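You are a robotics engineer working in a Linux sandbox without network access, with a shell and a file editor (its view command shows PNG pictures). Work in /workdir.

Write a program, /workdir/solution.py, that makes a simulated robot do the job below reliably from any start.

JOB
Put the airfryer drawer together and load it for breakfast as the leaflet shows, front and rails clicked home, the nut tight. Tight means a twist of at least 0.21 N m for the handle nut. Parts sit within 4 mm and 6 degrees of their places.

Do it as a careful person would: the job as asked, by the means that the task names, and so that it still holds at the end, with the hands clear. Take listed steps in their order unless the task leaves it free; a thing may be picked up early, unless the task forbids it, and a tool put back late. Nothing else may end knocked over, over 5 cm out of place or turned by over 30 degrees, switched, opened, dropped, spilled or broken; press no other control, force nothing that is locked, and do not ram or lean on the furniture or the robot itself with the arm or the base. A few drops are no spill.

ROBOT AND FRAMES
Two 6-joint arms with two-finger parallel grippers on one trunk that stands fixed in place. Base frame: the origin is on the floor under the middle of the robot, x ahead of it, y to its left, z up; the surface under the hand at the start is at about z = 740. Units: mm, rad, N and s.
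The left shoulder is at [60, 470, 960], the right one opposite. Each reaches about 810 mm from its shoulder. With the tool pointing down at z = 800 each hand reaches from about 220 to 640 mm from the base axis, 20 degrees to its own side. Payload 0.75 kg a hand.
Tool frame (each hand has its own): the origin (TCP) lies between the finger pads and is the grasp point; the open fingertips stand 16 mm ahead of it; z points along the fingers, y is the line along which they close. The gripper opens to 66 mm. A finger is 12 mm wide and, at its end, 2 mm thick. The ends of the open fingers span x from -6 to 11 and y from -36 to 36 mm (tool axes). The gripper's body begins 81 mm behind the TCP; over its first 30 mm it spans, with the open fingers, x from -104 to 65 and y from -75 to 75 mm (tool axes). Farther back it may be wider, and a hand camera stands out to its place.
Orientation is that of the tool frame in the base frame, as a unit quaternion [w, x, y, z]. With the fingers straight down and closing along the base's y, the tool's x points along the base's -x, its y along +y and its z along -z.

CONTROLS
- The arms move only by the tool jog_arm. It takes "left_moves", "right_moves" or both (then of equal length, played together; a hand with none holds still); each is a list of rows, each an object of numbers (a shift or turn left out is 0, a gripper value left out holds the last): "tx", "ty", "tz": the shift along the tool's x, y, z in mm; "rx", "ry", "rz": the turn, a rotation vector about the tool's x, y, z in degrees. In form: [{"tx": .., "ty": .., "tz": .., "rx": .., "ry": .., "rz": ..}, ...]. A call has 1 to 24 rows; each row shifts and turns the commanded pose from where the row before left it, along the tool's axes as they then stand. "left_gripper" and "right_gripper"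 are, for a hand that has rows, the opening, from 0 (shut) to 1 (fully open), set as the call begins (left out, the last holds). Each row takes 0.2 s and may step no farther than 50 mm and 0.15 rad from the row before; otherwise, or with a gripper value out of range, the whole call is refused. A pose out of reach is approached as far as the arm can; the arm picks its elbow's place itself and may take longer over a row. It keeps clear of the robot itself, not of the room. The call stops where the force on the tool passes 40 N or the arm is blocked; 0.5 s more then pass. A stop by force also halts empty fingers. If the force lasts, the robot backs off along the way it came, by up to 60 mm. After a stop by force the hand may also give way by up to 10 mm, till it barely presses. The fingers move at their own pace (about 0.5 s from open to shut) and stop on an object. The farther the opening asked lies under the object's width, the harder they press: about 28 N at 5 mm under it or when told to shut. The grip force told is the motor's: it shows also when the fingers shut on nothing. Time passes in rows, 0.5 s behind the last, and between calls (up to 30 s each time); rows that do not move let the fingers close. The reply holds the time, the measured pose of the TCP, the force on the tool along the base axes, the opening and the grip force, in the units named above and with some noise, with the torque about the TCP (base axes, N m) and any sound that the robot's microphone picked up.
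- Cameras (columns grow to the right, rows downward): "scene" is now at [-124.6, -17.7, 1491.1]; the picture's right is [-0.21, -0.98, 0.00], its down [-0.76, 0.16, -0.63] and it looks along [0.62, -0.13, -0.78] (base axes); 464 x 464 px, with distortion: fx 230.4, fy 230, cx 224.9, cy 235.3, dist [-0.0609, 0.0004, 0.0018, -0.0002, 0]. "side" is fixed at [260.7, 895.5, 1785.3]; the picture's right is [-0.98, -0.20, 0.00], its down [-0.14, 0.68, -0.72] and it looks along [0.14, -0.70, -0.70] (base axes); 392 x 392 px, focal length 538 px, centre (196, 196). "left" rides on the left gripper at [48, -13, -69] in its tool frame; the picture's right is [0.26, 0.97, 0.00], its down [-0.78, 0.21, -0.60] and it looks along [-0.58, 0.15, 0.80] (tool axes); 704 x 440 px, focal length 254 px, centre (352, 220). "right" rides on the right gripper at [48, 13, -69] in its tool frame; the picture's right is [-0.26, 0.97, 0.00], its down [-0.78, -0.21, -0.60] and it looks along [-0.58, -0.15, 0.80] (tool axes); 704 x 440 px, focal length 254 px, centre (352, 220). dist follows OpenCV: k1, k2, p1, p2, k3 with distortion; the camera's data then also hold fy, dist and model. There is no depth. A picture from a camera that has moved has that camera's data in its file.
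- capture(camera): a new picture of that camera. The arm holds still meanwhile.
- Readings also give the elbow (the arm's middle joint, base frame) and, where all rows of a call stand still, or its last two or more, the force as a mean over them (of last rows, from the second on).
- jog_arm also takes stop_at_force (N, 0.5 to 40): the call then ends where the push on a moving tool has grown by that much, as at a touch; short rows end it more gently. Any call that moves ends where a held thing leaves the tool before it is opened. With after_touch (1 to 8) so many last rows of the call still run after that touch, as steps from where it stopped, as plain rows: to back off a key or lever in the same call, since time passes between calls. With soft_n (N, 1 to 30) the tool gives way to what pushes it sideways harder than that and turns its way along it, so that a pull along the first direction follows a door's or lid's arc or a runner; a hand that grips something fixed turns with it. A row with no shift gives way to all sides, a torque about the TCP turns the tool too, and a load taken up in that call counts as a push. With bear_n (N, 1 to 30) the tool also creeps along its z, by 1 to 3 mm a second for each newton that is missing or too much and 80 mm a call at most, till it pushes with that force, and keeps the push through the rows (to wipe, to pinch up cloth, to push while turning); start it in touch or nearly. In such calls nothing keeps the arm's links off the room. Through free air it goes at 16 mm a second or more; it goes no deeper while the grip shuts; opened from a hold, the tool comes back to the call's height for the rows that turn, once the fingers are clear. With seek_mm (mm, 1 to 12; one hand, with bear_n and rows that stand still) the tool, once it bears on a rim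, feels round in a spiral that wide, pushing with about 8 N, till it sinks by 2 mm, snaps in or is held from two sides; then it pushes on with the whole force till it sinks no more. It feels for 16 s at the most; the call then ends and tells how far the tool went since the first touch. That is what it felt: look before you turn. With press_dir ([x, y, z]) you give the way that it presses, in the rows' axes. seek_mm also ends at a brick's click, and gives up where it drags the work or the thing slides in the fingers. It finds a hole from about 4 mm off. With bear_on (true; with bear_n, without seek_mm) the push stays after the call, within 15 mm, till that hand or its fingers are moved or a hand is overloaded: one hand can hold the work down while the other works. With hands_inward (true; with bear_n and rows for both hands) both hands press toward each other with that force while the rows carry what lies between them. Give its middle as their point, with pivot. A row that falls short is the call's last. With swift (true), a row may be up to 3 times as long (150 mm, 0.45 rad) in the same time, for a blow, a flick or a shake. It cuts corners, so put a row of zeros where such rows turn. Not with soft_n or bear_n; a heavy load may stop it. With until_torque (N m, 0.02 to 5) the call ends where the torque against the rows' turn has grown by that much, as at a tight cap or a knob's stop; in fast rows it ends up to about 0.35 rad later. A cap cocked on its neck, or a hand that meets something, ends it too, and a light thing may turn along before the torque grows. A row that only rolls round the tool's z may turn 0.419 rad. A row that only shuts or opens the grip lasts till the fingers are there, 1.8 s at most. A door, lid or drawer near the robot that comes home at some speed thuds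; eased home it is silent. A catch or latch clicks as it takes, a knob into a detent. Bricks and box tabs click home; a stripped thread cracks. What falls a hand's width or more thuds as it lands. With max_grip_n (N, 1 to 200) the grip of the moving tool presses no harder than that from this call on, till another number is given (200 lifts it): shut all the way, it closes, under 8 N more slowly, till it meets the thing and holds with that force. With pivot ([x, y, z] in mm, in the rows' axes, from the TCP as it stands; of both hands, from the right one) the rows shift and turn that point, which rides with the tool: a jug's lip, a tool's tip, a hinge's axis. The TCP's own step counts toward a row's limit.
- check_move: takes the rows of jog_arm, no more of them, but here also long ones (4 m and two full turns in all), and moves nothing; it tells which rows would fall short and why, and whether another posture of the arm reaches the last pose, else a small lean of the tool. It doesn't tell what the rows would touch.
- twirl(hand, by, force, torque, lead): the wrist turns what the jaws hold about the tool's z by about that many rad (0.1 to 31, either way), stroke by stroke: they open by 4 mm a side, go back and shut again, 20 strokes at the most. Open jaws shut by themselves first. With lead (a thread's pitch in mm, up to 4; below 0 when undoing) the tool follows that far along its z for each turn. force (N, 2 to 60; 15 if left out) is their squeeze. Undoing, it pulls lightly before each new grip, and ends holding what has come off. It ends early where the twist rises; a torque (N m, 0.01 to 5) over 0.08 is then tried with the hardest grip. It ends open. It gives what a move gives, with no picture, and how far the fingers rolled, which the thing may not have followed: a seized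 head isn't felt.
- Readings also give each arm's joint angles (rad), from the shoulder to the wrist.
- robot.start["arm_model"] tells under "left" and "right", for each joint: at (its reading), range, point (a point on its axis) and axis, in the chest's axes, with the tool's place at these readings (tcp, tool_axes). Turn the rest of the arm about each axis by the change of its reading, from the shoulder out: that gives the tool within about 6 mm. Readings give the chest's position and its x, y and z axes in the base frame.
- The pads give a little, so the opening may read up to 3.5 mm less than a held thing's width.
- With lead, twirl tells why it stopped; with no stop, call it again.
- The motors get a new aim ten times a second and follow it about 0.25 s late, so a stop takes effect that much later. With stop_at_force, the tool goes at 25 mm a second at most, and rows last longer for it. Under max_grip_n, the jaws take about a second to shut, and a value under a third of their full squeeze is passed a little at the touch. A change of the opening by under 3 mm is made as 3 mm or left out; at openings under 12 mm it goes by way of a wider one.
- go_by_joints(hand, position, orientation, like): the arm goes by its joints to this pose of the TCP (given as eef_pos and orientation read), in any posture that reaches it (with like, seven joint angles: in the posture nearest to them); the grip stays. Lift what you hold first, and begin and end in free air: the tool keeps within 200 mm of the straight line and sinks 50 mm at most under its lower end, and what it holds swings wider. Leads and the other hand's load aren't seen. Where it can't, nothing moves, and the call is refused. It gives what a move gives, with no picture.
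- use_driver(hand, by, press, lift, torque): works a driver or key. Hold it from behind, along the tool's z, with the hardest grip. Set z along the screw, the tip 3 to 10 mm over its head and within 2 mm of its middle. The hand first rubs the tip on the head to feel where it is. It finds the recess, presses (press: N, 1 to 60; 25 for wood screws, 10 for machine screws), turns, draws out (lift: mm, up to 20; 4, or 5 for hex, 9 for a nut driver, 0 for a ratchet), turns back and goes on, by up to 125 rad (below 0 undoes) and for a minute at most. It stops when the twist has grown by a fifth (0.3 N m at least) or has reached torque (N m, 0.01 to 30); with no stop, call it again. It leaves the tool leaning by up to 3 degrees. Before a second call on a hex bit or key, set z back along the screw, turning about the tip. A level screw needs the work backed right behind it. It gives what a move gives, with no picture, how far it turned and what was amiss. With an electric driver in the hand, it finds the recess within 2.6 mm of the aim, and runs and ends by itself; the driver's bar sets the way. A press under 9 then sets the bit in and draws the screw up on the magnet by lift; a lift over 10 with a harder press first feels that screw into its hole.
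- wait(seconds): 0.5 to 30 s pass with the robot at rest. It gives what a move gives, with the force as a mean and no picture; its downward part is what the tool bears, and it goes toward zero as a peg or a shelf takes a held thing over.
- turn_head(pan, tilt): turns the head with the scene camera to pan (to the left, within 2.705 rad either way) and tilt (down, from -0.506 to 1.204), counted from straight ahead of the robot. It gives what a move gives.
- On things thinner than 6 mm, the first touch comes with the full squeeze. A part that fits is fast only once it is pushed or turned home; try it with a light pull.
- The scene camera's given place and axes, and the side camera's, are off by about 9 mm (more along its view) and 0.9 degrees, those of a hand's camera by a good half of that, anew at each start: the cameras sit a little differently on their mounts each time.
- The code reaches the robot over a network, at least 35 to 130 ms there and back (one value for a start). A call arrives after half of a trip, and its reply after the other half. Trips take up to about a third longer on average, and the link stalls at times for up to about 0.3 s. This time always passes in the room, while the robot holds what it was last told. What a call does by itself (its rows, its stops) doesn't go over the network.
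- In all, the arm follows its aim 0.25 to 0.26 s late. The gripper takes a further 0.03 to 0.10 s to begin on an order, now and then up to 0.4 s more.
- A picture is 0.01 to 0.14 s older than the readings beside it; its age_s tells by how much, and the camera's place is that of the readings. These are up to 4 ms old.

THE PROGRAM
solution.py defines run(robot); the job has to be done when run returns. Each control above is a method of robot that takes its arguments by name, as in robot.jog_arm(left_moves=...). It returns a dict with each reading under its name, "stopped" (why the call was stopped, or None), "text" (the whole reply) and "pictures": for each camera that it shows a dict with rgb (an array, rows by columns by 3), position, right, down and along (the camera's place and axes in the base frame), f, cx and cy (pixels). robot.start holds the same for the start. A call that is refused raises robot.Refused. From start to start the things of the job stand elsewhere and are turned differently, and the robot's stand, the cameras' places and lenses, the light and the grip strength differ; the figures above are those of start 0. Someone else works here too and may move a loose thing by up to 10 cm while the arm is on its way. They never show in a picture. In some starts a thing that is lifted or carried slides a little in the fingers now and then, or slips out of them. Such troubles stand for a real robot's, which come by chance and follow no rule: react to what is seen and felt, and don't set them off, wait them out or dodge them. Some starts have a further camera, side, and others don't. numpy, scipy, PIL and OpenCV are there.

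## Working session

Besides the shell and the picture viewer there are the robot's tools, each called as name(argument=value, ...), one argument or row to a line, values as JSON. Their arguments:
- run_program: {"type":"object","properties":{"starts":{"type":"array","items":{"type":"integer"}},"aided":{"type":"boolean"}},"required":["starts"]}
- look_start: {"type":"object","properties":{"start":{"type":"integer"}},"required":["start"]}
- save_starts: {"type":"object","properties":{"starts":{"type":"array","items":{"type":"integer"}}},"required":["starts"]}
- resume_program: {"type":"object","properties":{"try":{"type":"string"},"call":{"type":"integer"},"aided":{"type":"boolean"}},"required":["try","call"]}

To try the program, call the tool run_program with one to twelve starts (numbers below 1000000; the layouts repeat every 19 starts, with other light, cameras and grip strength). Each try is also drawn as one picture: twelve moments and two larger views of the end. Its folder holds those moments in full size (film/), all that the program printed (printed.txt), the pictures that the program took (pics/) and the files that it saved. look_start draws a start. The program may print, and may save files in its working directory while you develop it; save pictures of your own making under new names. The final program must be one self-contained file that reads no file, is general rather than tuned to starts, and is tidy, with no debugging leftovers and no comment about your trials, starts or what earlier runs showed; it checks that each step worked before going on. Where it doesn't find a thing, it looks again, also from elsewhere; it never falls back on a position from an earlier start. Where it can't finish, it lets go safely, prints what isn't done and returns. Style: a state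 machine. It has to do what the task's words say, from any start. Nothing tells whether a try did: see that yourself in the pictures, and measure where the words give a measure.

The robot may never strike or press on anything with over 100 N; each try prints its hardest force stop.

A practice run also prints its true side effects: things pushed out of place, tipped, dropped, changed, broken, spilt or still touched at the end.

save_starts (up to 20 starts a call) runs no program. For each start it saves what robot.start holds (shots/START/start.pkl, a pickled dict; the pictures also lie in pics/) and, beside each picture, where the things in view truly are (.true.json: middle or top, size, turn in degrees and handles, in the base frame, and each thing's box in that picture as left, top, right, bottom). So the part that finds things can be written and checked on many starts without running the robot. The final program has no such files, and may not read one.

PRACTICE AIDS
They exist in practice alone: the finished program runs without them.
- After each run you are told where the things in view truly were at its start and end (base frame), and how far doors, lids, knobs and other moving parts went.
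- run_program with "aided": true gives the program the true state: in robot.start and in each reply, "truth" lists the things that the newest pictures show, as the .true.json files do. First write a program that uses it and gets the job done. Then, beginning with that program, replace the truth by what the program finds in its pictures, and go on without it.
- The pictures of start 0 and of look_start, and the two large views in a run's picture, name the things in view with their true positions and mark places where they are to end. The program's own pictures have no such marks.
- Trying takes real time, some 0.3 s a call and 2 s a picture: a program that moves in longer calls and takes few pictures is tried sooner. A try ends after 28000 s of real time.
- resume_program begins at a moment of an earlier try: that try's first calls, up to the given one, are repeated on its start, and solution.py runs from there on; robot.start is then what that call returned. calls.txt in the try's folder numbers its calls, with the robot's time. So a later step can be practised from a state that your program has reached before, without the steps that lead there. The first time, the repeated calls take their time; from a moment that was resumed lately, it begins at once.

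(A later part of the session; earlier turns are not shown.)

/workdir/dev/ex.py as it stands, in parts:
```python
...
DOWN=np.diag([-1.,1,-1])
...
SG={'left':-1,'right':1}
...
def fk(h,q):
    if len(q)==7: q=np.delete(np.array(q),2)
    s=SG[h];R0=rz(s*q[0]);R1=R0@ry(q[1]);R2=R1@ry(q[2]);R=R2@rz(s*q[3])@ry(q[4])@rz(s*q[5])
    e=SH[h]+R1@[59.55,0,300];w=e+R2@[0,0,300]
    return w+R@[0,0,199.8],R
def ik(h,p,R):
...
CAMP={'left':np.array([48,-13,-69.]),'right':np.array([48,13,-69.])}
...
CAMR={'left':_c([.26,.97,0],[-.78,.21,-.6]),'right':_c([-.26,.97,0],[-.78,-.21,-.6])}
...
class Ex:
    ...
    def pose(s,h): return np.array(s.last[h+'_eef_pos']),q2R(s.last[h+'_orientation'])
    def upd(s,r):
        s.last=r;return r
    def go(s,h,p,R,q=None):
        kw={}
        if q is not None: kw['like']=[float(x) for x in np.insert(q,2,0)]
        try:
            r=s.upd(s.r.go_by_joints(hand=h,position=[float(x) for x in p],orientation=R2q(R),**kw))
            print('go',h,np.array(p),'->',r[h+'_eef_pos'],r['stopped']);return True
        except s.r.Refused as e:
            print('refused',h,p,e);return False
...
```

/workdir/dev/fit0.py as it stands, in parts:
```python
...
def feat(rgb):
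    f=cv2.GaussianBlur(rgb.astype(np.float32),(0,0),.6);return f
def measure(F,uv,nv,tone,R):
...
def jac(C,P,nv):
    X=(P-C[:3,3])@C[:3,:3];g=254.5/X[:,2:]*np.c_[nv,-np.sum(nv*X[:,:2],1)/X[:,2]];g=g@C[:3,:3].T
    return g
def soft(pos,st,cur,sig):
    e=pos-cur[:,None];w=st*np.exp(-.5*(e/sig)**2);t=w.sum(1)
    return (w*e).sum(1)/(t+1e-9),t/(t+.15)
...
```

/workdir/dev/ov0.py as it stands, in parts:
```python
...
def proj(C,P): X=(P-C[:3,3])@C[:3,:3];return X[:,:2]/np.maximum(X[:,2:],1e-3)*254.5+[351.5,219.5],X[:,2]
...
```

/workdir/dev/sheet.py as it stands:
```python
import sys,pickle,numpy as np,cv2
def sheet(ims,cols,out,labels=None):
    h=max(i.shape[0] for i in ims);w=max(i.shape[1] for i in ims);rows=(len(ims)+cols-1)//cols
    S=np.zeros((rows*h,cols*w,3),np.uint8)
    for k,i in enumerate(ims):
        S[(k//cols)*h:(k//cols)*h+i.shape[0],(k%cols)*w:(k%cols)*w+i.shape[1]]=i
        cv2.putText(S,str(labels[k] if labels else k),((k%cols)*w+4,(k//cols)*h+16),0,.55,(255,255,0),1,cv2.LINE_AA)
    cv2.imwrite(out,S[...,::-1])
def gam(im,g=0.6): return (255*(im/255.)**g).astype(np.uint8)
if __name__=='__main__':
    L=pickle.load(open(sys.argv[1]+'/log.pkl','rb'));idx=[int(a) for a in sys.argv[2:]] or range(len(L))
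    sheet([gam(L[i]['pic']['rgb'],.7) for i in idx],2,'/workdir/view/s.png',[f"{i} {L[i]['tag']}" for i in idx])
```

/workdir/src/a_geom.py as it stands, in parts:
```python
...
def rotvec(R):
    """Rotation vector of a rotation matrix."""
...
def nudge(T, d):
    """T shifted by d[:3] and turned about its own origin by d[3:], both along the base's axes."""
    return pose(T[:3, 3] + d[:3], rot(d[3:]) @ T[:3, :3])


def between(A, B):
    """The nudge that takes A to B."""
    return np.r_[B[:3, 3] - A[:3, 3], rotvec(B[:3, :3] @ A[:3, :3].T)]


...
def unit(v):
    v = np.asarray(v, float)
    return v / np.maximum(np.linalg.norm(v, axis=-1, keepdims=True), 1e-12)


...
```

View /workdir/view/s.png

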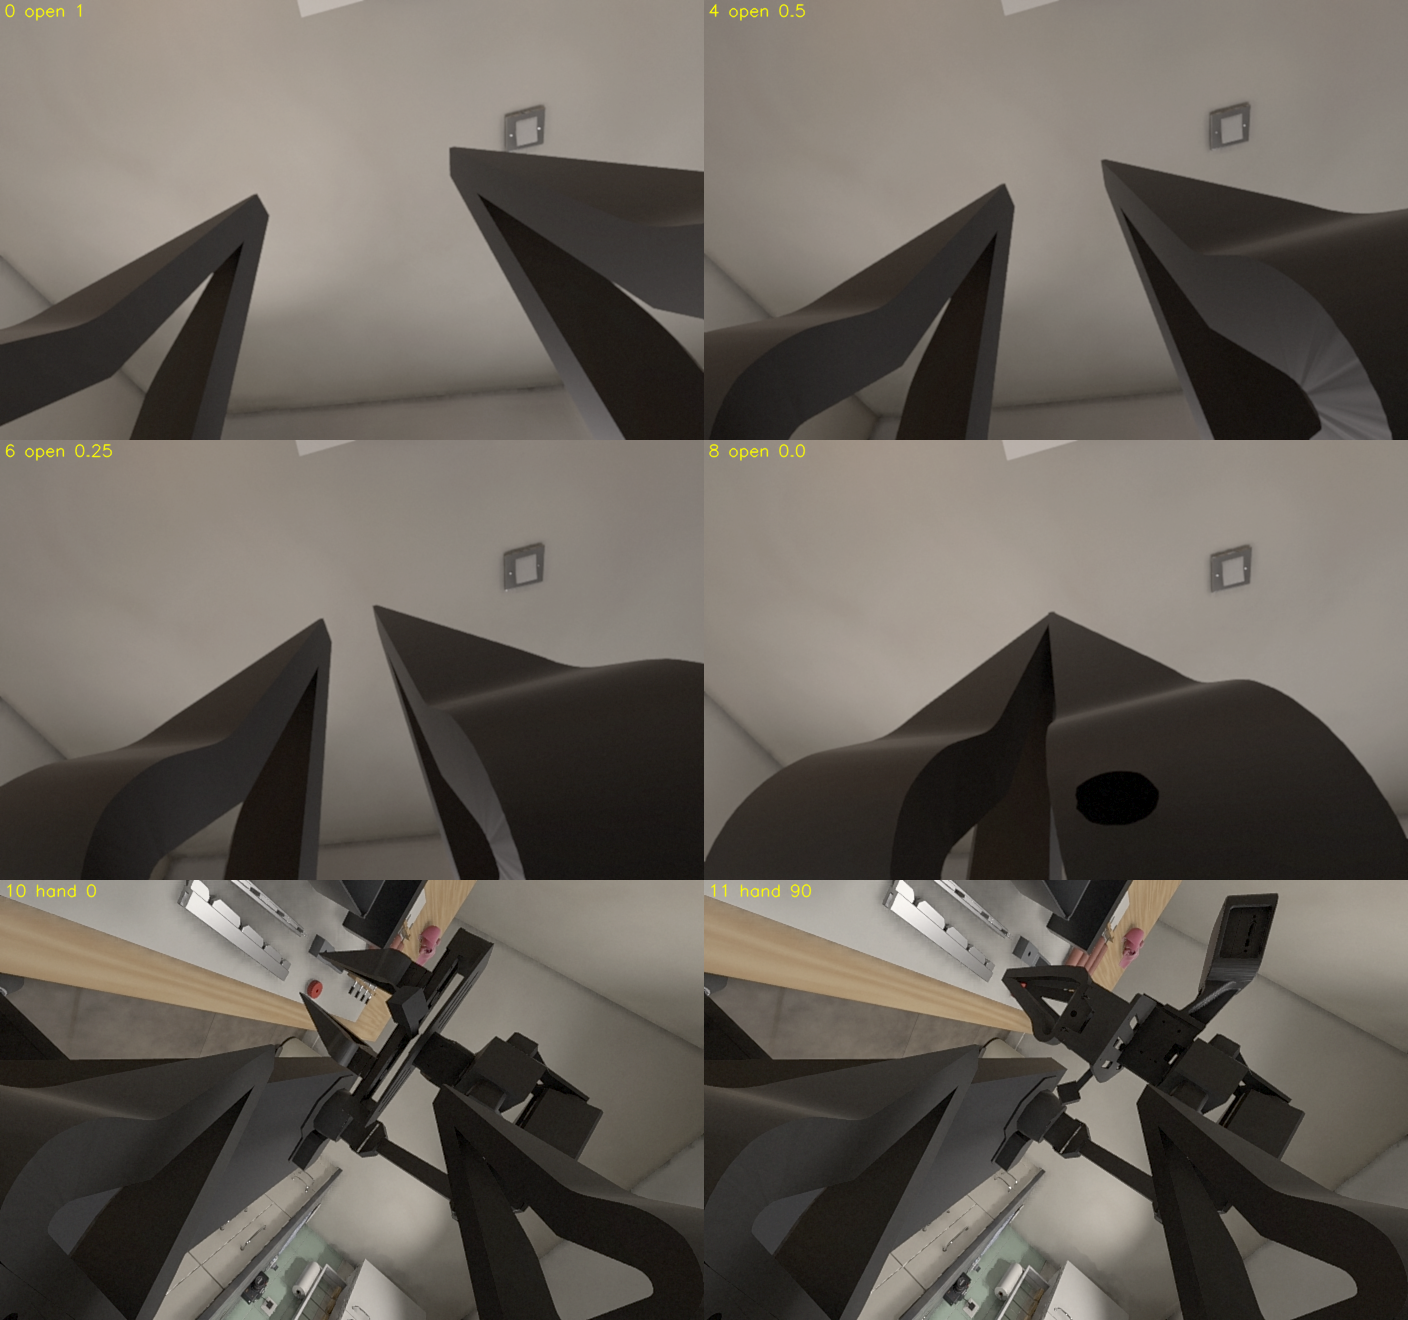

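```bash
cd /workdir/dev; cat > fin0.py <<'EOF'
from ov0 import *
import ex
from scipy.optimize import least_squares
L=pickle.load(open('/workdir/runs/006_start0/log.pkl','rb'))
# points: (opening, side, name, u, v)
obs=[(66,-1,'t2',268.3,215),(66,1,'t2',450.3,176.3),(33,-1,'t2',310,205),(33,1,'t2',402,186),(16.5,-1,'t2',331,201),(66,-1,'w',243.5,241.5),(66,1,'w',477.5,193),(33,-1,'w',293,231),(33,1,'w',416.5,206),(16.5,-1,'w',317.5,226.5),
(66,-1,'t1',256.5,194),(66,1,'t1',450,147.5),(33,-1,'t1',300.5,183.5),(33,1,'t1',397.5,160),(16.5,-1,'t1',323,178),(16.5,1,'t1',373,165.5),(66,-1,'n',111,377),(33,-1,'n',198,366),(33,1,'n',507,329),(66,1,'n',652,307)]
names=['t1','t2','w','n']
M0=pose(ex.CAMP['right'],ex.CAMR['right'])
def res(x):
    C=nudge(M0,x[:6]);r=[]
    for w,s,n,u,v in obs:
        k=names.index(n);P=np.array([[x[6+3*k],s*(w/2+x[7+3*k]),x[8+3*k]]]);r+=list(proj(C,P)[0][0]-[u,v])
    return np.r_[r,x[0]*10,x[2]*10,x[4]*1000,x[7::3]*.3]
s=least_squares(res,np.r_[np.zeros(6),6,0,16,-6,0,16,0,0,0,0,0,-30]);print(s.x[:3],s.x[3:6]/DEG,s.x[6:].reshape(-1,3),s.fun)
C=nudge(M0,s.x[:6]);ims=[]
z,x=np.meshgrid(np.arange(-70*6,30*6)/6,np.arange(40*6,-40*6,-1)/6)
for i,w,sd in((0,66,-1),(0,66,1),(4,33,-1),(2,50,1)):
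    uv=proj(C,np.c_[x.ravel(),np.full(x.size,sd*w/2),z.ravel()])[0].astype('f').reshape(*x.shape,2)
    im=gam(cv2.remap(L[i]['pic']['rgb'],uv[...,0],uv[...,1],cv2.INTER_CUBIC),.5);im[::60,:,1]=160;im[:,::60,1]=160;im[240,:,0]=255;im[:,420,0]=255;ims.append(im)
sheet(ims,2,'/workdir/view/s.png')
EOF
python3 fin0.py
```

```text
[-0.   -1.95  0.  ] [ 0.16 -0.   -0.6 ] [[ 11.35   0.48   9.14]
 [  1.55   0.46   9.16]
 [  4.85   2.31  -8.92]
 [ 13.1    6.28 -50.79]] [ 0.33 -0.01  0.07 -1.07 -0.19  0.98 -0.28 -0.13  0.23  0.29  0.01 -0.15 -0.01  0.36 -0.56  0.32  0.12 -0.15  0.61 -0.45  0.02 -0.66 -0.3   0.53 -0.49 -0.36  0.24  0.22
 -0.31 -0.18 -0.09  0.54  0.12  0.28  0.16  0.21 -0.47 -2.    0.44  1.44 -0.    0.   -0.    0.14  0.14  0.69  1.88]
```

View /workdir/view/s.png

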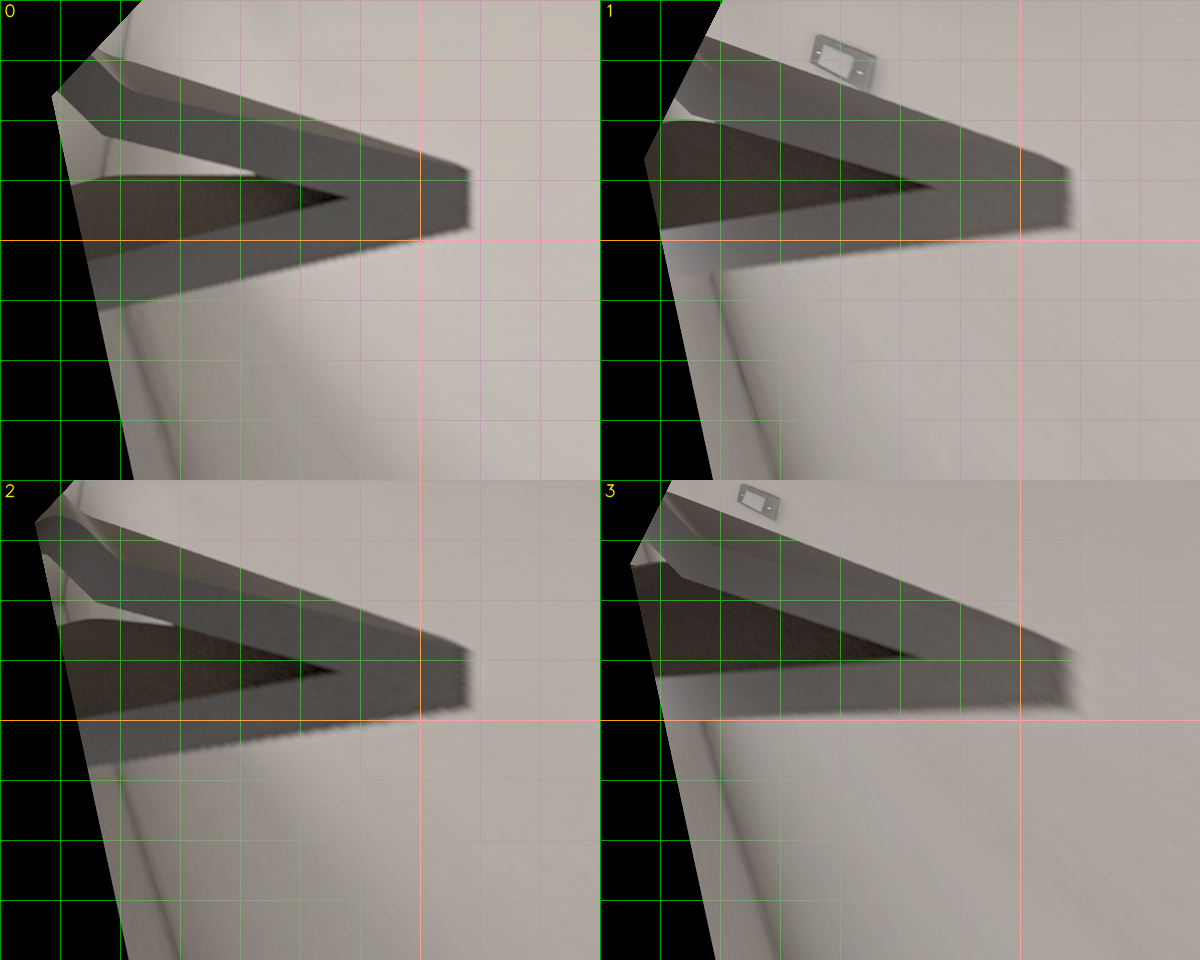

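```bash
cd /workdir/dev; cat > fin1.py <<'EOF'
from fit0 import measure,soft,feat,jac,proj,gam,sheet,pickle
from shapes0 import *
import ex
np.set_printoptions(precision=3,suppress=True,linewidth=170)
data=[]
for s in range(8):
    L=pickle.load(open(f'/workdir/runs/006_start{s}/log.pkl','rb'))
    for h in('right','left'):
        data.append((h,[(l['read'][h+'_grip_width'],l['pic']['rgb'],feat(l['pic']['rgb'])) for l in L[:8] if l['cam']==h]))
# lines: two end points each
lines=np.array([[[6.4,.5,16],[-3.4,.5,16]],[[-3.6,.7,14],[-10,5,-30]],[[7,3,14],[19,18,-25]],[[.8,2.6,-5],[6,5.5,-33]],[[-.3,2.6,-5],[-5,5,-30]]],float)
tone=[-1,-1,-1,-1,-1];out=np.array([[0,0,1],[-1,0,0],[1,0,0],[1,0,0],[-1,0,0.]])
def samples(lines,w):
    R=[]
    for k,(a,b) in enumerate(lines):
        n=5 if k==0 else 14
        for t in(np.arange(n)+.5)/n:
            for s in(1,-1):
                p=a+(b-a)*t;R.append(np.r_[p[0],s*(p[1]+w/2),p[2],(b-a)*[1,s,1],out[k],k,t,s])
    return np.array(R)
def meas(C,lines,w,F,R):
    S=samples(lines,w);P=S[:,:3];uv=proj(C,P)[0];tv=unit(proj(C,P+.01*S[:,3:6])[0]-uv);nv=np.c_[-tv[:,1],tv[:,0]]
    nv*=np.sign(np.sum(nv*(proj(C,P+.1*S[:,6:9])[0]-uv),1))[:,None]
    ok=(uv[:,0]>4)&(uv[:,0]<700)&(uv[:,1]<436)&~((w<40)&(S[:,9]!=2)&(S[:,11]*C[1,3]>0))
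    pos,st=measure(F,uv,nv,np.full(len(S),-1),R);return S[ok],jac(C,P,nv)[ok],pos[ok],st[ok]
Cs=[]
def fitc(C,pics,sigs):
    for sig in sigs:
        M=[meas(C,lines,w,F,int(3*sig+2)) for w,_,F in pics];S,g,pos,st=[np.vstack(x) for x in zip(*M)]
        J=np.c_[-g,-np.cross(S[:,:3]-C[:3,3],g)];r,w=soft(pos,st,np.zeros(len(S)),sig);w0=w;w=w/sig**2*(S[:,9]<3 if sig>3 else 1)
        C=nudge(C,np.linalg.solve(J.T@(J*w[:,None])+np.diag([.01]*3+[3000]*3),J.T@(w*r)))
    return C,w0.mean()
M0={h:pose(ex.CAMP[h],ex.CAMR[h]) for h in('left','right')}
for h,pics in data:
    C,sc=fitc(M0[h],pics,(25,20,15,12,9,7,5,4,3,3,2,2));Cs.append(C)
for sig in(3,2,2,1.5,1,1,.8,.8):
    n=30+6*len(Cs);H=np.zeros((n,n));b=np.zeros(n);sc=[]
    H[:30,:30]=np.diag(np.tile([.05,.05,1e3],10));H[0,0]=H[3,3]=1e3
    for c,((h,pics),C) in enumerate(zip(data,Cs)):
        M=[meas(C,lines,w,F,int(3*sig+2)) for w,_,F in pics];S,g,pos,st=[np.vstack(x) for x in zip(*M)]
        J=np.zeros((len(S),n));o=30+6*c;J[:,o:o+6]=np.c_[-g,-np.cross(S[:,:3]-C[:3,3],g)]
        for i,s in enumerate(S):
            k=int(s[9]);gg=g[i]*[1,s[11],1];J[i,6*k:6*k+3]=gg*(1-s[10]);J[i,6*k+3:6*k+6]=gg*s[10]
        r,w=soft(pos,st,np.zeros(len(S)),sig);sc.append(w.mean());w=w/sig**2;H+=J.T@(J*w[:,None]);b+=J.T@(w*r)
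        Pi=np.diag([1/9,1/9,1/36]+[1/(.4*DEG)**2]*3);H[o:o+6,o:o+6]+=Pi;b[o:o+6]-=Pi@between(M0[h],C)
    d=np.linalg.solve(H,b);lines=lines+d[:30].reshape(5,2,3);Cs=[nudge(C,d[30+6*c:][:6]) for c,C in enumerate(Cs)]
print(lines.reshape(5,6),np.array(sc))
E=np.array([np.r_[(inv(M0[h])@C)[:3,3],rotvec((inv(M0[h])@C)[:3,:3])/DEG] for (h,_),C in zip(data,Cs)]);print(E);print(E.mean(0),E.std(0))
print(np.array([between(M0[h],C) for (h,_),C in zip(data,Cs)]).mean(0))
pickle.dump((lines,Cs,[(h,[(w,im) for w,im,_ in p]) for h,p in data]),open('fin1.pkl','wb'))
ims=[]
for c,k in((0,0),(3,1),(5,2),(8,0)):
    w,im,_=data[c][1][k];im=gam(im,.5)
    for p in proj(Cs[c],samples(lines,w)[:,:3])[0]: cv2.circle(im,tuple((p*16).astype(int)),16,(0,255,0),-1,cv2.LINE_AA,4)
    ims.append(im)
sheet(ims,2,'/workdir/view/s.png')
EOF
python3 fin1.py
```

```text
[[  6.4    -0.364  16.004  -3.4     0.454  15.977]
 [ -1.188  -0.363  14.    -14.878   6.512 -30.   ]
 [  9.444   3.572  14.     17.571  20.059 -25.   ]
 [  3.806   2.467  -5.      3.869   6.964 -33.   ]
 [  1.757   2.178  -5.     -7.405   4.717 -30.   ]] [0.615 0.654 0.656 0.625 0.489 0.642 0.649 0.51  0.629 0.642 0.495 0.489 0.452 0.644 0.485 0.461]
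[[-0.96  -2.907  8.099 -0.341  0.038 -0.473]
 [-1.82  -4.552 -3.258  0.482 -0.04   0.646]
 [ 0.799 -4.184 -1.768 -0.059 -0.622 -0.062]
 [ 3.022  2.122 -2.893 -0.405 -0.532  0.176]
 [-1.148 -4.308 15.162  0.    -0.851  0.223]
 [-0.293 -0.506 -5.162 -0.233 -0.212 -0.211]
 [ 0.26  -9.687  8.885 -0.079  0.077 -0.09 ]
 [-0.334 -9.421  9.716  0.019  0.543 -0.47 ]
 [-0.912 -1.096  9.974 -0.016  0.396 -0.594]
 [ 3.903  3.129  2.293 -0.243  0.173  0.582]
 [ 4.3   -8.588 -2.339  0.23   0.293  0.902]
 [-3.411 -7.667 10.648  0.277 -0.251 -0.124]
 [ 0.366  1.521  3.976  0.147  0.242  0.211]
 [-0.635 -0.34  -7.232 -0.532 -0.051  0.128]
 [-3.511 -3.105 10.61   0.334  1.186  0.503]
 [ 1.441 -6.502 20.316  0.756  0.942  1.149]]
[ 0.067 -3.506  4.814  0.021  0.083  0.156] [2.189 3.983 7.761 0.33  0.52  0.485]
[-0.011 -0.095  5.955 -0.003  0.001  0.001]
```

View /workdir/view/s.png

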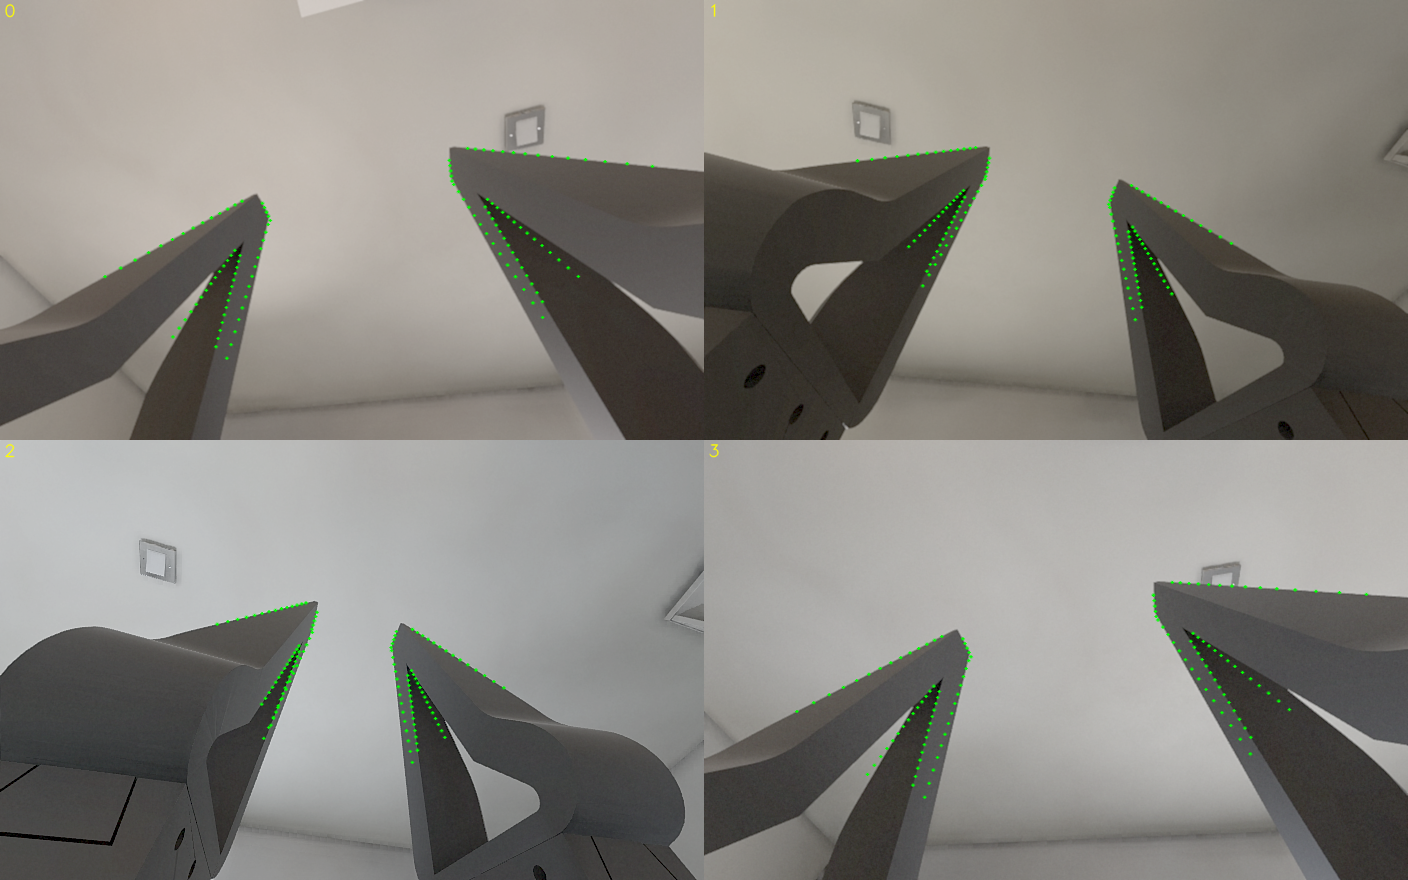

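```bash
cd /workdir/dev; python3 - <<'EOF'
s=open('fin1.py').read()
a=s.index("for h,pics in data:\n    C,sc=fitc");b=s.index("for sig in(3,2,2,1.5")
new='''
from scipy.optimize import least_squares
C0=nudge(M0['right'],np.r_[-4.9,-1.95,6.85,.16*DEG,0,-.6*DEG])
man={0:[(66,-1,268.3,215),(66,1,450.3,176.3),(66,-1,256.5,194),(66,1,450,147.5),(33,-1,310,205),(33,-1,300.5,183.5)],
1:[(66,-1,268.3,215),(66,-1,221,439),(66,1,450.3,176.3),(66,1,592,439),(33,-1,310,205),(33,-1,282,439),(16.5,-1,331,201),(16.5,-1,316,439)],
2:[(66,-1,256.5,194),(66,-1,20,324),(66,1,452,147.5),(66,1,700,171),(33,-1,300.5,183.5),(33,-1,100,310),(33,1,399,160),(33,1,630,210)],
3:[(66,-1,243.5,241.5),(66,-1,111,377),(66,1,477.5,193),(66,1,652,307),(33,-1,293,231),(33,-1,198,366),(33,1,416.5,206),(33,1,507,329)],
4:[(66,-1,243.5,241.5),(66,-1,192,439),(66,1,477.5,193),(66,1,626,439),(33,-1,293,231),(33,-1,260,439),(33,1,416.5,206),(33,1,511,439)]}
for k in range(1,5):
    def res(x):
        r=[]
        for w,s,u,v in man[k]:
            P=lines[k].copy();P[:,:2]=x.reshape(2,2);P[:,1]=s*(P[:,1]+w/2);a,b=proj(C0,P)[0];t=unit(b-a);r.append((u-a[0])*t[1]-(v-a[1])*t[0])
        return r
    o=least_squares(res,lines[k][:,:2].ravel());lines[k][:,:2]=o.x.reshape(2,2);print(k,o.fun,lines[k].ravel())
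for h,pics in data:
    best=max((fitc(M0[h]@pose((0,y,z)),pics,(12,8,5,3,2,1.5,1)) for z in(-10,0,10) for y in(-4,4)),key=lambda t:t[1]);Cs.append(best[0]);print(best[1])
'''
s=s[:a]+new+s[b:].replace("(3,2,2,1.5,1,1,.8,.8)","(1.5,1,1,.8,.8)")
s=s.replace("H[0,0]=H[3,3]=1e3","H[0,0]=H[3,3]=1e3").replace("Pi=np.diag([1/9,1/9,1/36]+[1/(.4*DEG)**2]*3)","Pi=np.diag([1/900,1/900,1/3600]+[1/(.4*DEG)**2]*3)")
open('fin1.py','w').write(s)
EOF
time python3 fin1.py
```

```text
1 [-0.08   0.259 -0.465 -2.477  0.105 -1.817 -0.344 -1.824] [ -3.665   0.454  14.    -20.091   4.742 -30.   ]
2 [ 0.282 -0.346  0.581  1.821  0.595  2.096 -0.33  -0.181] [  6.287   3.077  14.     14.172  20.209 -25.   ]
3 [ 0.079  0.424  0.374  0.649  0.253  0.177 -0.114 -0.273] [  0.547   2.559  -5.      6.217   5.11  -33.   ]
4 [-0.089  0.797  0.344  0.108  0.414 -1.068 -0.082 -0.39 ] [ -1.165   2.583  -5.    -10.194   4.989 -30.   ]
0.847809944302192
0.8545348023764929
0.8549287591042718
0.8516438704006015
0.7676563309799328
0.8561375648655436
0.8502211997637237
0.6821960205340718
0.8476633197779575
0.8511283561801323
0.7262591213543446
0.7295265291305991
0.8494888339466714
0.8558642549607605
0.8535126870970283
0.6354555984424657
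[[  6.4     0.068  16.006  -3.4     0.024  15.994]
 [ -4.018   0.211  14.    -19.674   4.476 -30.   ]
 [  6.864   2.656  14.     14.691  19.718 -25.   ]
 [  0.777   2.207  -5.      6.514   4.857 -33.   ]
 [ -1.047   2.235  -5.     -9.848   4.591 -30.   ]] [0.86  0.864 0.866 0.859 0.861 0.865 0.863 0.865 0.861 0.862 0.733 0.857 0.86  0.865 0.864 0.585]
[[ -0.4    -0.299   9.222  -0.237   0.159  -0.458]
 [ -2.442  -1.968  -2.196   0.529  -0.109   0.609]
 [  1.426  -1.637  -0.692  -0.034  -0.553  -0.021]
 [  2.52    4.762  -1.686  -0.272  -0.667   0.153]
 [ -2.872   2.916   3.023   0.278  -0.22   -0.135]
 [ -0.799   2.056  -4.094  -0.186  -0.342  -0.252]
 [  0.783  -7.117   9.958  -0.046   0.234  -0.052]
 [  2.051  -1.664  -6.72    0.298  -0.407   0.085]
 [ -0.396   1.552  11.119   0.143   0.543  -0.564]
 [  3.338   5.795   3.471  -0.081   0.077   0.576]
 [  4.13   -4.517 -10.254  -0.379  -0.01    0.075]
 [ -3.543  -1.372  -1.37    0.291   0.065   0.457]
 [ -0.519   6.654  -2.441   0.072   0.165  -0.535]
 [ -1.19    2.198  -6.167  -0.508  -0.155   0.071]
 [ -2.532   1.912   1.797  -0.245  -0.16   -0.36 ]
 [ -0.071   0.775  14.026   0.183   0.665  -0.834]]
[-0.032  0.628  1.062 -0.012 -0.045 -0.074] [2.197 3.543 6.764 0.277 0.35  0.402]
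[-1.095 -0.142  0.478  0.002  0.    -0.001]
real	0m16.023s
user	0m16.896s
sys	0m0.642s
```

View /workdir/view/s.png

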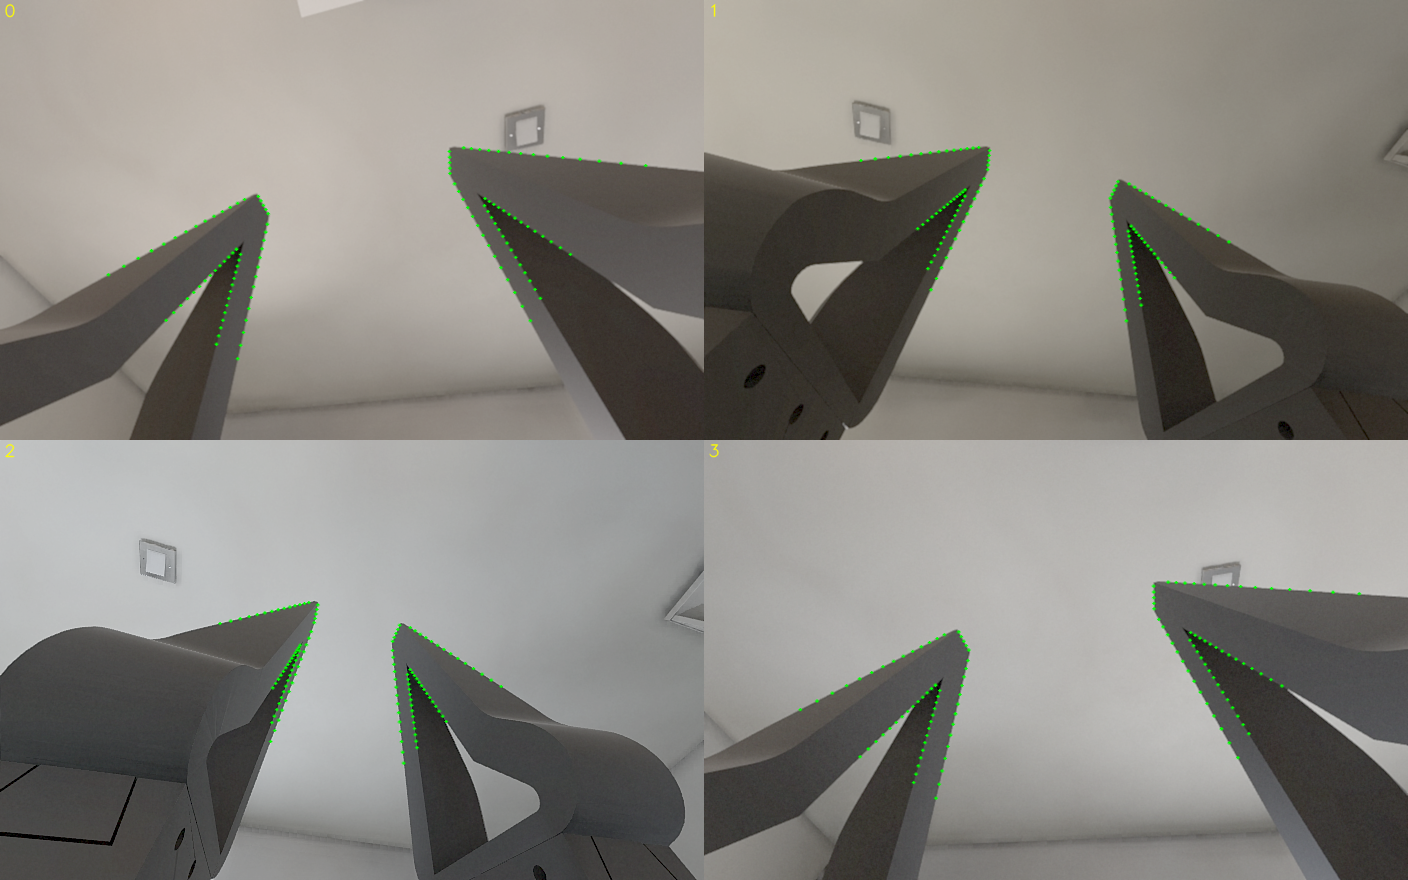

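```bash
cd /workdir
cat > solution.py <<'EOF'
import sys; sys.path.insert(0,'/workdir/dev')
from ex import *
def run(robot):
    e=Ex(robot);rng=np.random.default_rng(1);log=[]
    e.go('left',[330,300,1000],DOWN)
    for h in('right','left'):
        for p0 in ([420,-200,920],[400,-450,950],[480,-100,930]):
            p=np.array(p0,float)*[1,SG[h],1];R=DOWN.copy();e.go(h,p,R);qc=min(ik(h,p,R),key=lambda q:np.abs(q-np.delete(e.last[h+'_joint angles'],2)).sum())
            log.append((h,'go',qc,e.last));q0=qc.copy()
            for k in range(40):
                sc=[.03,.01,.004][k%3]
                while True:
                    qn=qc+rng.normal(size=6)*sc*[1,1,1,2,2,2]-(qc-q0)*.3*(k%3==0);pn,Rn=fk(h,qn)
                    if pn[2]>880 and qn[2]>.4 and np.linalg.norm(pn-p)<45:break
                t=R.T@(pn-p);r=Rot.from_matrix(R.T@Rn).as_rotvec()/D
                if np.linalg.norm(r)>8.5: continue
                e.upd(robot.jog_arm(**{h+'_moves':[dict(zip(('tx','ty','tz','rx','ry','rz'),map(float,[*t,*r])))]}))
                p,R,qc=pn,Rn,qn;log.append((h,'jog',qc,e.last))
                if k%4==0:
                    e.upd(robot.wait(seconds=1));log.append((h,'wait',qc,e.last))
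            e.upd(robot.wait(seconds=10));log.append((h,'wait10',qc,e.last))
        e.go(h,np.array([330,-350,1000])*[1,SG[h],1],DOWN)
    pickle.dump(log,open('servo.pkl','wb'))
EOF
```

```text
(no output)
```

run_program(
  starts=[0,1],
)

```text
start 0: the program ran to its end; ended at 331 s after 288 calls; force stops 0; side effects: none; picture: runs/007_start0/film.png
truly, at the start (base frame, mm): fryer pan middle [495.0, -111.0, 789.0], turned -90.0 degrees; drawer handle middle [365.0, -280.0, 757.0], turned -90.0 degrees; crisper plate middle [535.0, 117.0, 773.0], turned -19.0 degrees; teal egg mould middle [280.0, 211.0, 768.0], turned -127.0 degrees; orange egg mould middle [352.0, 76.0, 768.0], turned -170.0 degrees; orange egg mould middle [360.0, 167.0, 768.0], turned 88.0 degrees; teal egg mould middle [411.0, 311.0, 768.0], turned 70.0 degrees; sausage spit middle [436.0, -404.0, 763.0], turned -90.0 degrees; sausage spit middle [436.0, -444.0, 763.0], turned -90.0 degrees; sausage spit middle [436.0, -484.0, 763.0], turned -90.0 degrees; sausage spit middle [436.0, -524.0, 763.0], turned -90.0 degrees; drawer front middle [500.0, -304.0, 790.0], turned -90.0 degrees; handle nut middle [308.0, -280.0, 755.0], turned -90.0 degrees; notched rail middle [365.0, -100.0, 761.0], turned -90.0 degrees; notched rail middle [322.0, -116.0, 753.0], turned 82.0 degrees; white kitchen board middle [440.0, -120.0, 755.0], turned -90.0 degrees
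truly, at the end (base frame, mm): fryer pan middle [469.0, -96.0, 789.0], turned -89.0 degrees; drawer handle middle [365.0, -280.0, 757.0], turned -90.0 degrees; crisper plate middle [535.0, 117.0, 773.0], turned -19.0 degrees; teal egg mould middle [280.0, 211.0, 768.0], turned -127.0 degrees; orange egg mould middle [352.0, 76.0, 768.0], turned -170.0 degrees; orange egg mould middle [360.0, 167.0, 768.0], turned 88.0 degrees; teal egg mould middle [411.0, 311.0, 768.0], turned 70.0 degrees; sausage spit middle [436.0, -404.0, 763.0], turned -90.0 degrees; sausage spit middle [436.0, -444.0, 763.0], turned -90.0 degrees; sausage spit middle [436.0, -484.0, 763.0], turned -90.0 degrees; sausage spit middle [436.0, -524.0, 763.0], turned -90.0 degrees; drawer front middle [500.0, -304.0, 790.0], turned -90.0 degrees; handle nut middle [308.0, -280.0, 755.0], turned -90.0 degrees; notched rail middle [365.0, -100.0, 761.0], turned -90.0 degrees; notched rail middle [322.0, -116.0, 753.0], turned 82.0 degrees; white kitchen board middle [440.0, -120.0, 755.0], turned -90.0 degrees
go left [ 330  300 1000] -> [329.6, 298.7, 993.4] None
go right [ 420. -200.  920.] -> [413.0, -202.9, 912.3] None
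go right [ 400. -450.  950.] -> [400.3, -448.5, 942.5] None
go right [ 480. -100.  930.] -> [477.2, -102.7, 918.3] None
go right [ 330 -350 1000] -> [330.0, -348.0, 994.2] None
go left [420. 200. 920.] -> [416.0, 205.8, 912.1] None
go left [400. 450. 950.] -> [399.6, 448.3, 942.2] None
go left [480. 100. 930.] -> [477.2, 103.1, 919.0] None
go left [ 330  350 1000] -> [329.3, 348.5, 994.8] None

start 1: the program ran to its end; ended at 339 s after 288 calls; force stops 0; side effects: none; picture: runs/007_start1/film.png
truly, at the start (base frame, mm): fryer pan middle [545.0, -61.0, 789.0], turned -90.0 degrees; drawer handle middle [415.0, -230.0, 757.0], turned -90.0 degrees; crisper plate middle [559.0, 236.0, 773.0], turned 88.0 degrees; teal egg mould middle [330.0, 223.0, 768.0], turned 18.0 degrees; orange egg mould middle [330.0, 355.0, 768.0], turned 148.0 degrees; orange egg mould middle [406.0, 274.0, 768.0], turned -96.0 degrees; teal egg mould middle [504.0, 490.0, 760.0], turned 124.0 degrees; sausage spit middle [486.0, -355.0, 763.0], turned -90.0 degrees; sausage spit middle [486.0, -395.0, 763.0], turned -90.0 degrees; sausage spit middle [486.0, -435.0, 763.0], turned -90.0 degrees; sausage spit middle [486.0, -475.0, 763.0], turned -90.0 degrees; drawer front middle [550.0, -254.0, 790.0], turned -90.0 degrees; handle nut middle [371.0, -212.0, 755.0], turned -100.0 degrees; notched rail middle [415.0, -50.0, 761.0], turned -90.0 degrees; notched rail middle [363.0, -50.0, 761.0], turned -90.0 degrees; white kitchen board middle [490.0, -70.0, 755.0], turned -90.0 degrees
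truly, at the end (base frame, mm): fryer pan middle [545.0, -61.0, 789.0], turned -90.0 degrees; drawer handle middle [415.0, -230.0, 757.0], turned -90.0 degrees; crisper plate middle [559.0, 236.0, 773.0], turned 88.0 degrees; teal egg mould middle [330.0, 223.0, 768.0], turned 18.0 degrees; orange egg mould middle [330.0, 355.0, 768.0], turned 148.0 degrees; orange egg mould middle [406.0, 274.0, 768.0], turned -96.0 degrees; teal egg mould middle [504.0, 490.0, 760.0], turned 124.0 degrees; sausage spit middle [486.0, -355.0, 763.0], turned -90.0 degrees; sausage spit middle [486.0, -395.0, 763.0], turned -90.0 degrees; sausage spit middle [486.0, -435.0, 763.0], turned -90.0 degrees; sausage spit middle [486.0, -475.0, 763.0], turned -90.0 degrees; drawer front middle [550.0, -254.0, 790.0], turned -90.0 degrees; handle nut middle [371.0, -212.0, 755.0], turned -100.0 degrees; notched rail middle [415.0, -50.0, 761.0], turned -90.0 degrees; notched rail middle [363.0, -50.0, 761.0], turned -90.0 degrees; white kitchen board middle [490.0, -70.0, 755.0], turned -90.0 degrees
go left [ 330  300 1000] -> [330.0, 298.7, 993.3] None
go right [ 420. -200.  920.] -> [418.5, -200.6, 916.7] None
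go right [ 400. -450.  950.] -> [400.2, -449.1, 941.9] None
go right [ 480. -100.  930.] -> [477.3, -102.8, 919.5] None
go right [ 330 -350 1000] -> [329.2, -349.1, 994.2] None
go left [420. 200. 920.] -> [415.8, 205.0, 912.4] None
go left [400. 450. 950.] -> [399.3, 448.6, 942.2] None
go left [480. 100. 930.] -> [476.5, 102.9, 919.1] None
go left [ 330  350 1000] -> [329.8, 348.4, 994.1] None
```

```bash
cd /workdir/dev; cat > plot.py <<'EOF'
import numpy as np,cv2
def scatter(x,y,c=None,size=(440,220),title='',yl=None):
    im=np.full((size[1],size[0],3),255,np.uint8);x=np.array(x,float);y=np.array(y,float)
    x0,x1=x.min()-1e-9,x.max()+1e-9;y0,y1=yl or (y.min()-1e-9,y.max()+1e-9)
    X=lambda v:int(30+(v-x0)/(x1-x0)*(size[0]-40));Y=lambda v:int(size[1]-18-(v-y0)/(y1-y0)*(size[1]-36))
    if y0<0<y1: cv2.line(im,(30,Y(0)),(size[0],Y(0)),(200,200,200))
    if x0<0<x1: cv2.line(im,(X(0),0),(X(0),size[1]),(200,200,200))
    cols=[(0,0,0),(220,0,0),(0,150,0),(0,0,255),(200,120,0),(160,0,160),(0,160,160),(120,120,120)]
    for i in range(len(x)): cv2.circle(im,(X(x[i]),Y(y[i])),2,cols[int(c[i])%8 if c is not None else 0],-1)
    cv2.putText(im,f'{title} x[{x0:.3g},{x1:.3g}] y[{y0:.3g},{y1:.3g}]',(30,12),0,.42,(0,0,0),1,cv2.LINE_AA);return im
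EOF
cat > servo0.py <<'EOF'
from ex import *
from plot import *
from sheet import sheet
from scipy.optimize import least_squares
ims=[];rows=[]
for s in(0,1):
    log=pickle.load(open(f'/workdir/runs/007_start{s}/servo.pkl','rb'));prev=None;g=-1
    for h,k,qc,r in log:
        q=np.delete(r[h+'_joint angles'],2)
        if k=='go':g+=1
        else: rows.append((s,g,k,qc,q,prev,pc))
        prev=q;pc=qc
for j in range(6):
    R=[r for r in rows if r[2]=='jog']
    ims.append(scatter([(r[4][j]-r[5][j])*1e3 for r in R],[(r[3][j]-r[4][j])*1e3 for r in R],[r[1]%3+3*r[0] for r in R],title=f'j{j} e vs move'))
for j in(0,1,2):
    R=[r for r in rows if r[2]=='wait']
    ims.append(scatter([(r[3][j]-r[5][j])*1e3 for r in R],[(r[4][j]-r[5][j])*1e3 for r in R],[r[1]%3+3*r[0] for r in R],title=f'j{j} creep vs e'))
for j in(0,1,2):
    R=[r for r in rows if r[0]==0 and r[1]==0]
    ims.append(scatter(list(range(len(R)))*2,[r[3][j]*1e3 for r in R]+[r[4][j]*1e3 for r in R],[1]*len(R)+[0]*len(R),title=f'j{j} t'))
print([ (r[4]-r[5])*1e3 for r in rows if r[2]=='wait10'])
sheet(ims,3,'/workdir/view/s.png',[' ']*12)
EOF
python3 servo0.py
```

```text
[array([ 2.,  1., -5.,  1.,  0., -2.]), array([ 2.,  2.,  3.,  0.,  2., -2.]), array([ 1., -5.,  7., -2.,  0., -1.]), array([-2., -3.,  5.,  0.,  0.,  0.]), array([ 1.,  2., -7., -2.,  0.,  2.]), array([-2., -2., -5.,  2.,  1.,  2.]), array([ 1.,  2., -7.,  0.,  0.,  0.]), array([ 5.,  2.,  4., -4.,  0., -2.]), array([ 1., -6.,  4.,  0.,  1., -2.]), array([ 0., -3.,  5.,  0.,  1.,  1.]), array([ 2.,  2., -7., -2., -2.,  3.]), array([-2.,  0.,  5.,  3., -7.,  3.])]
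```

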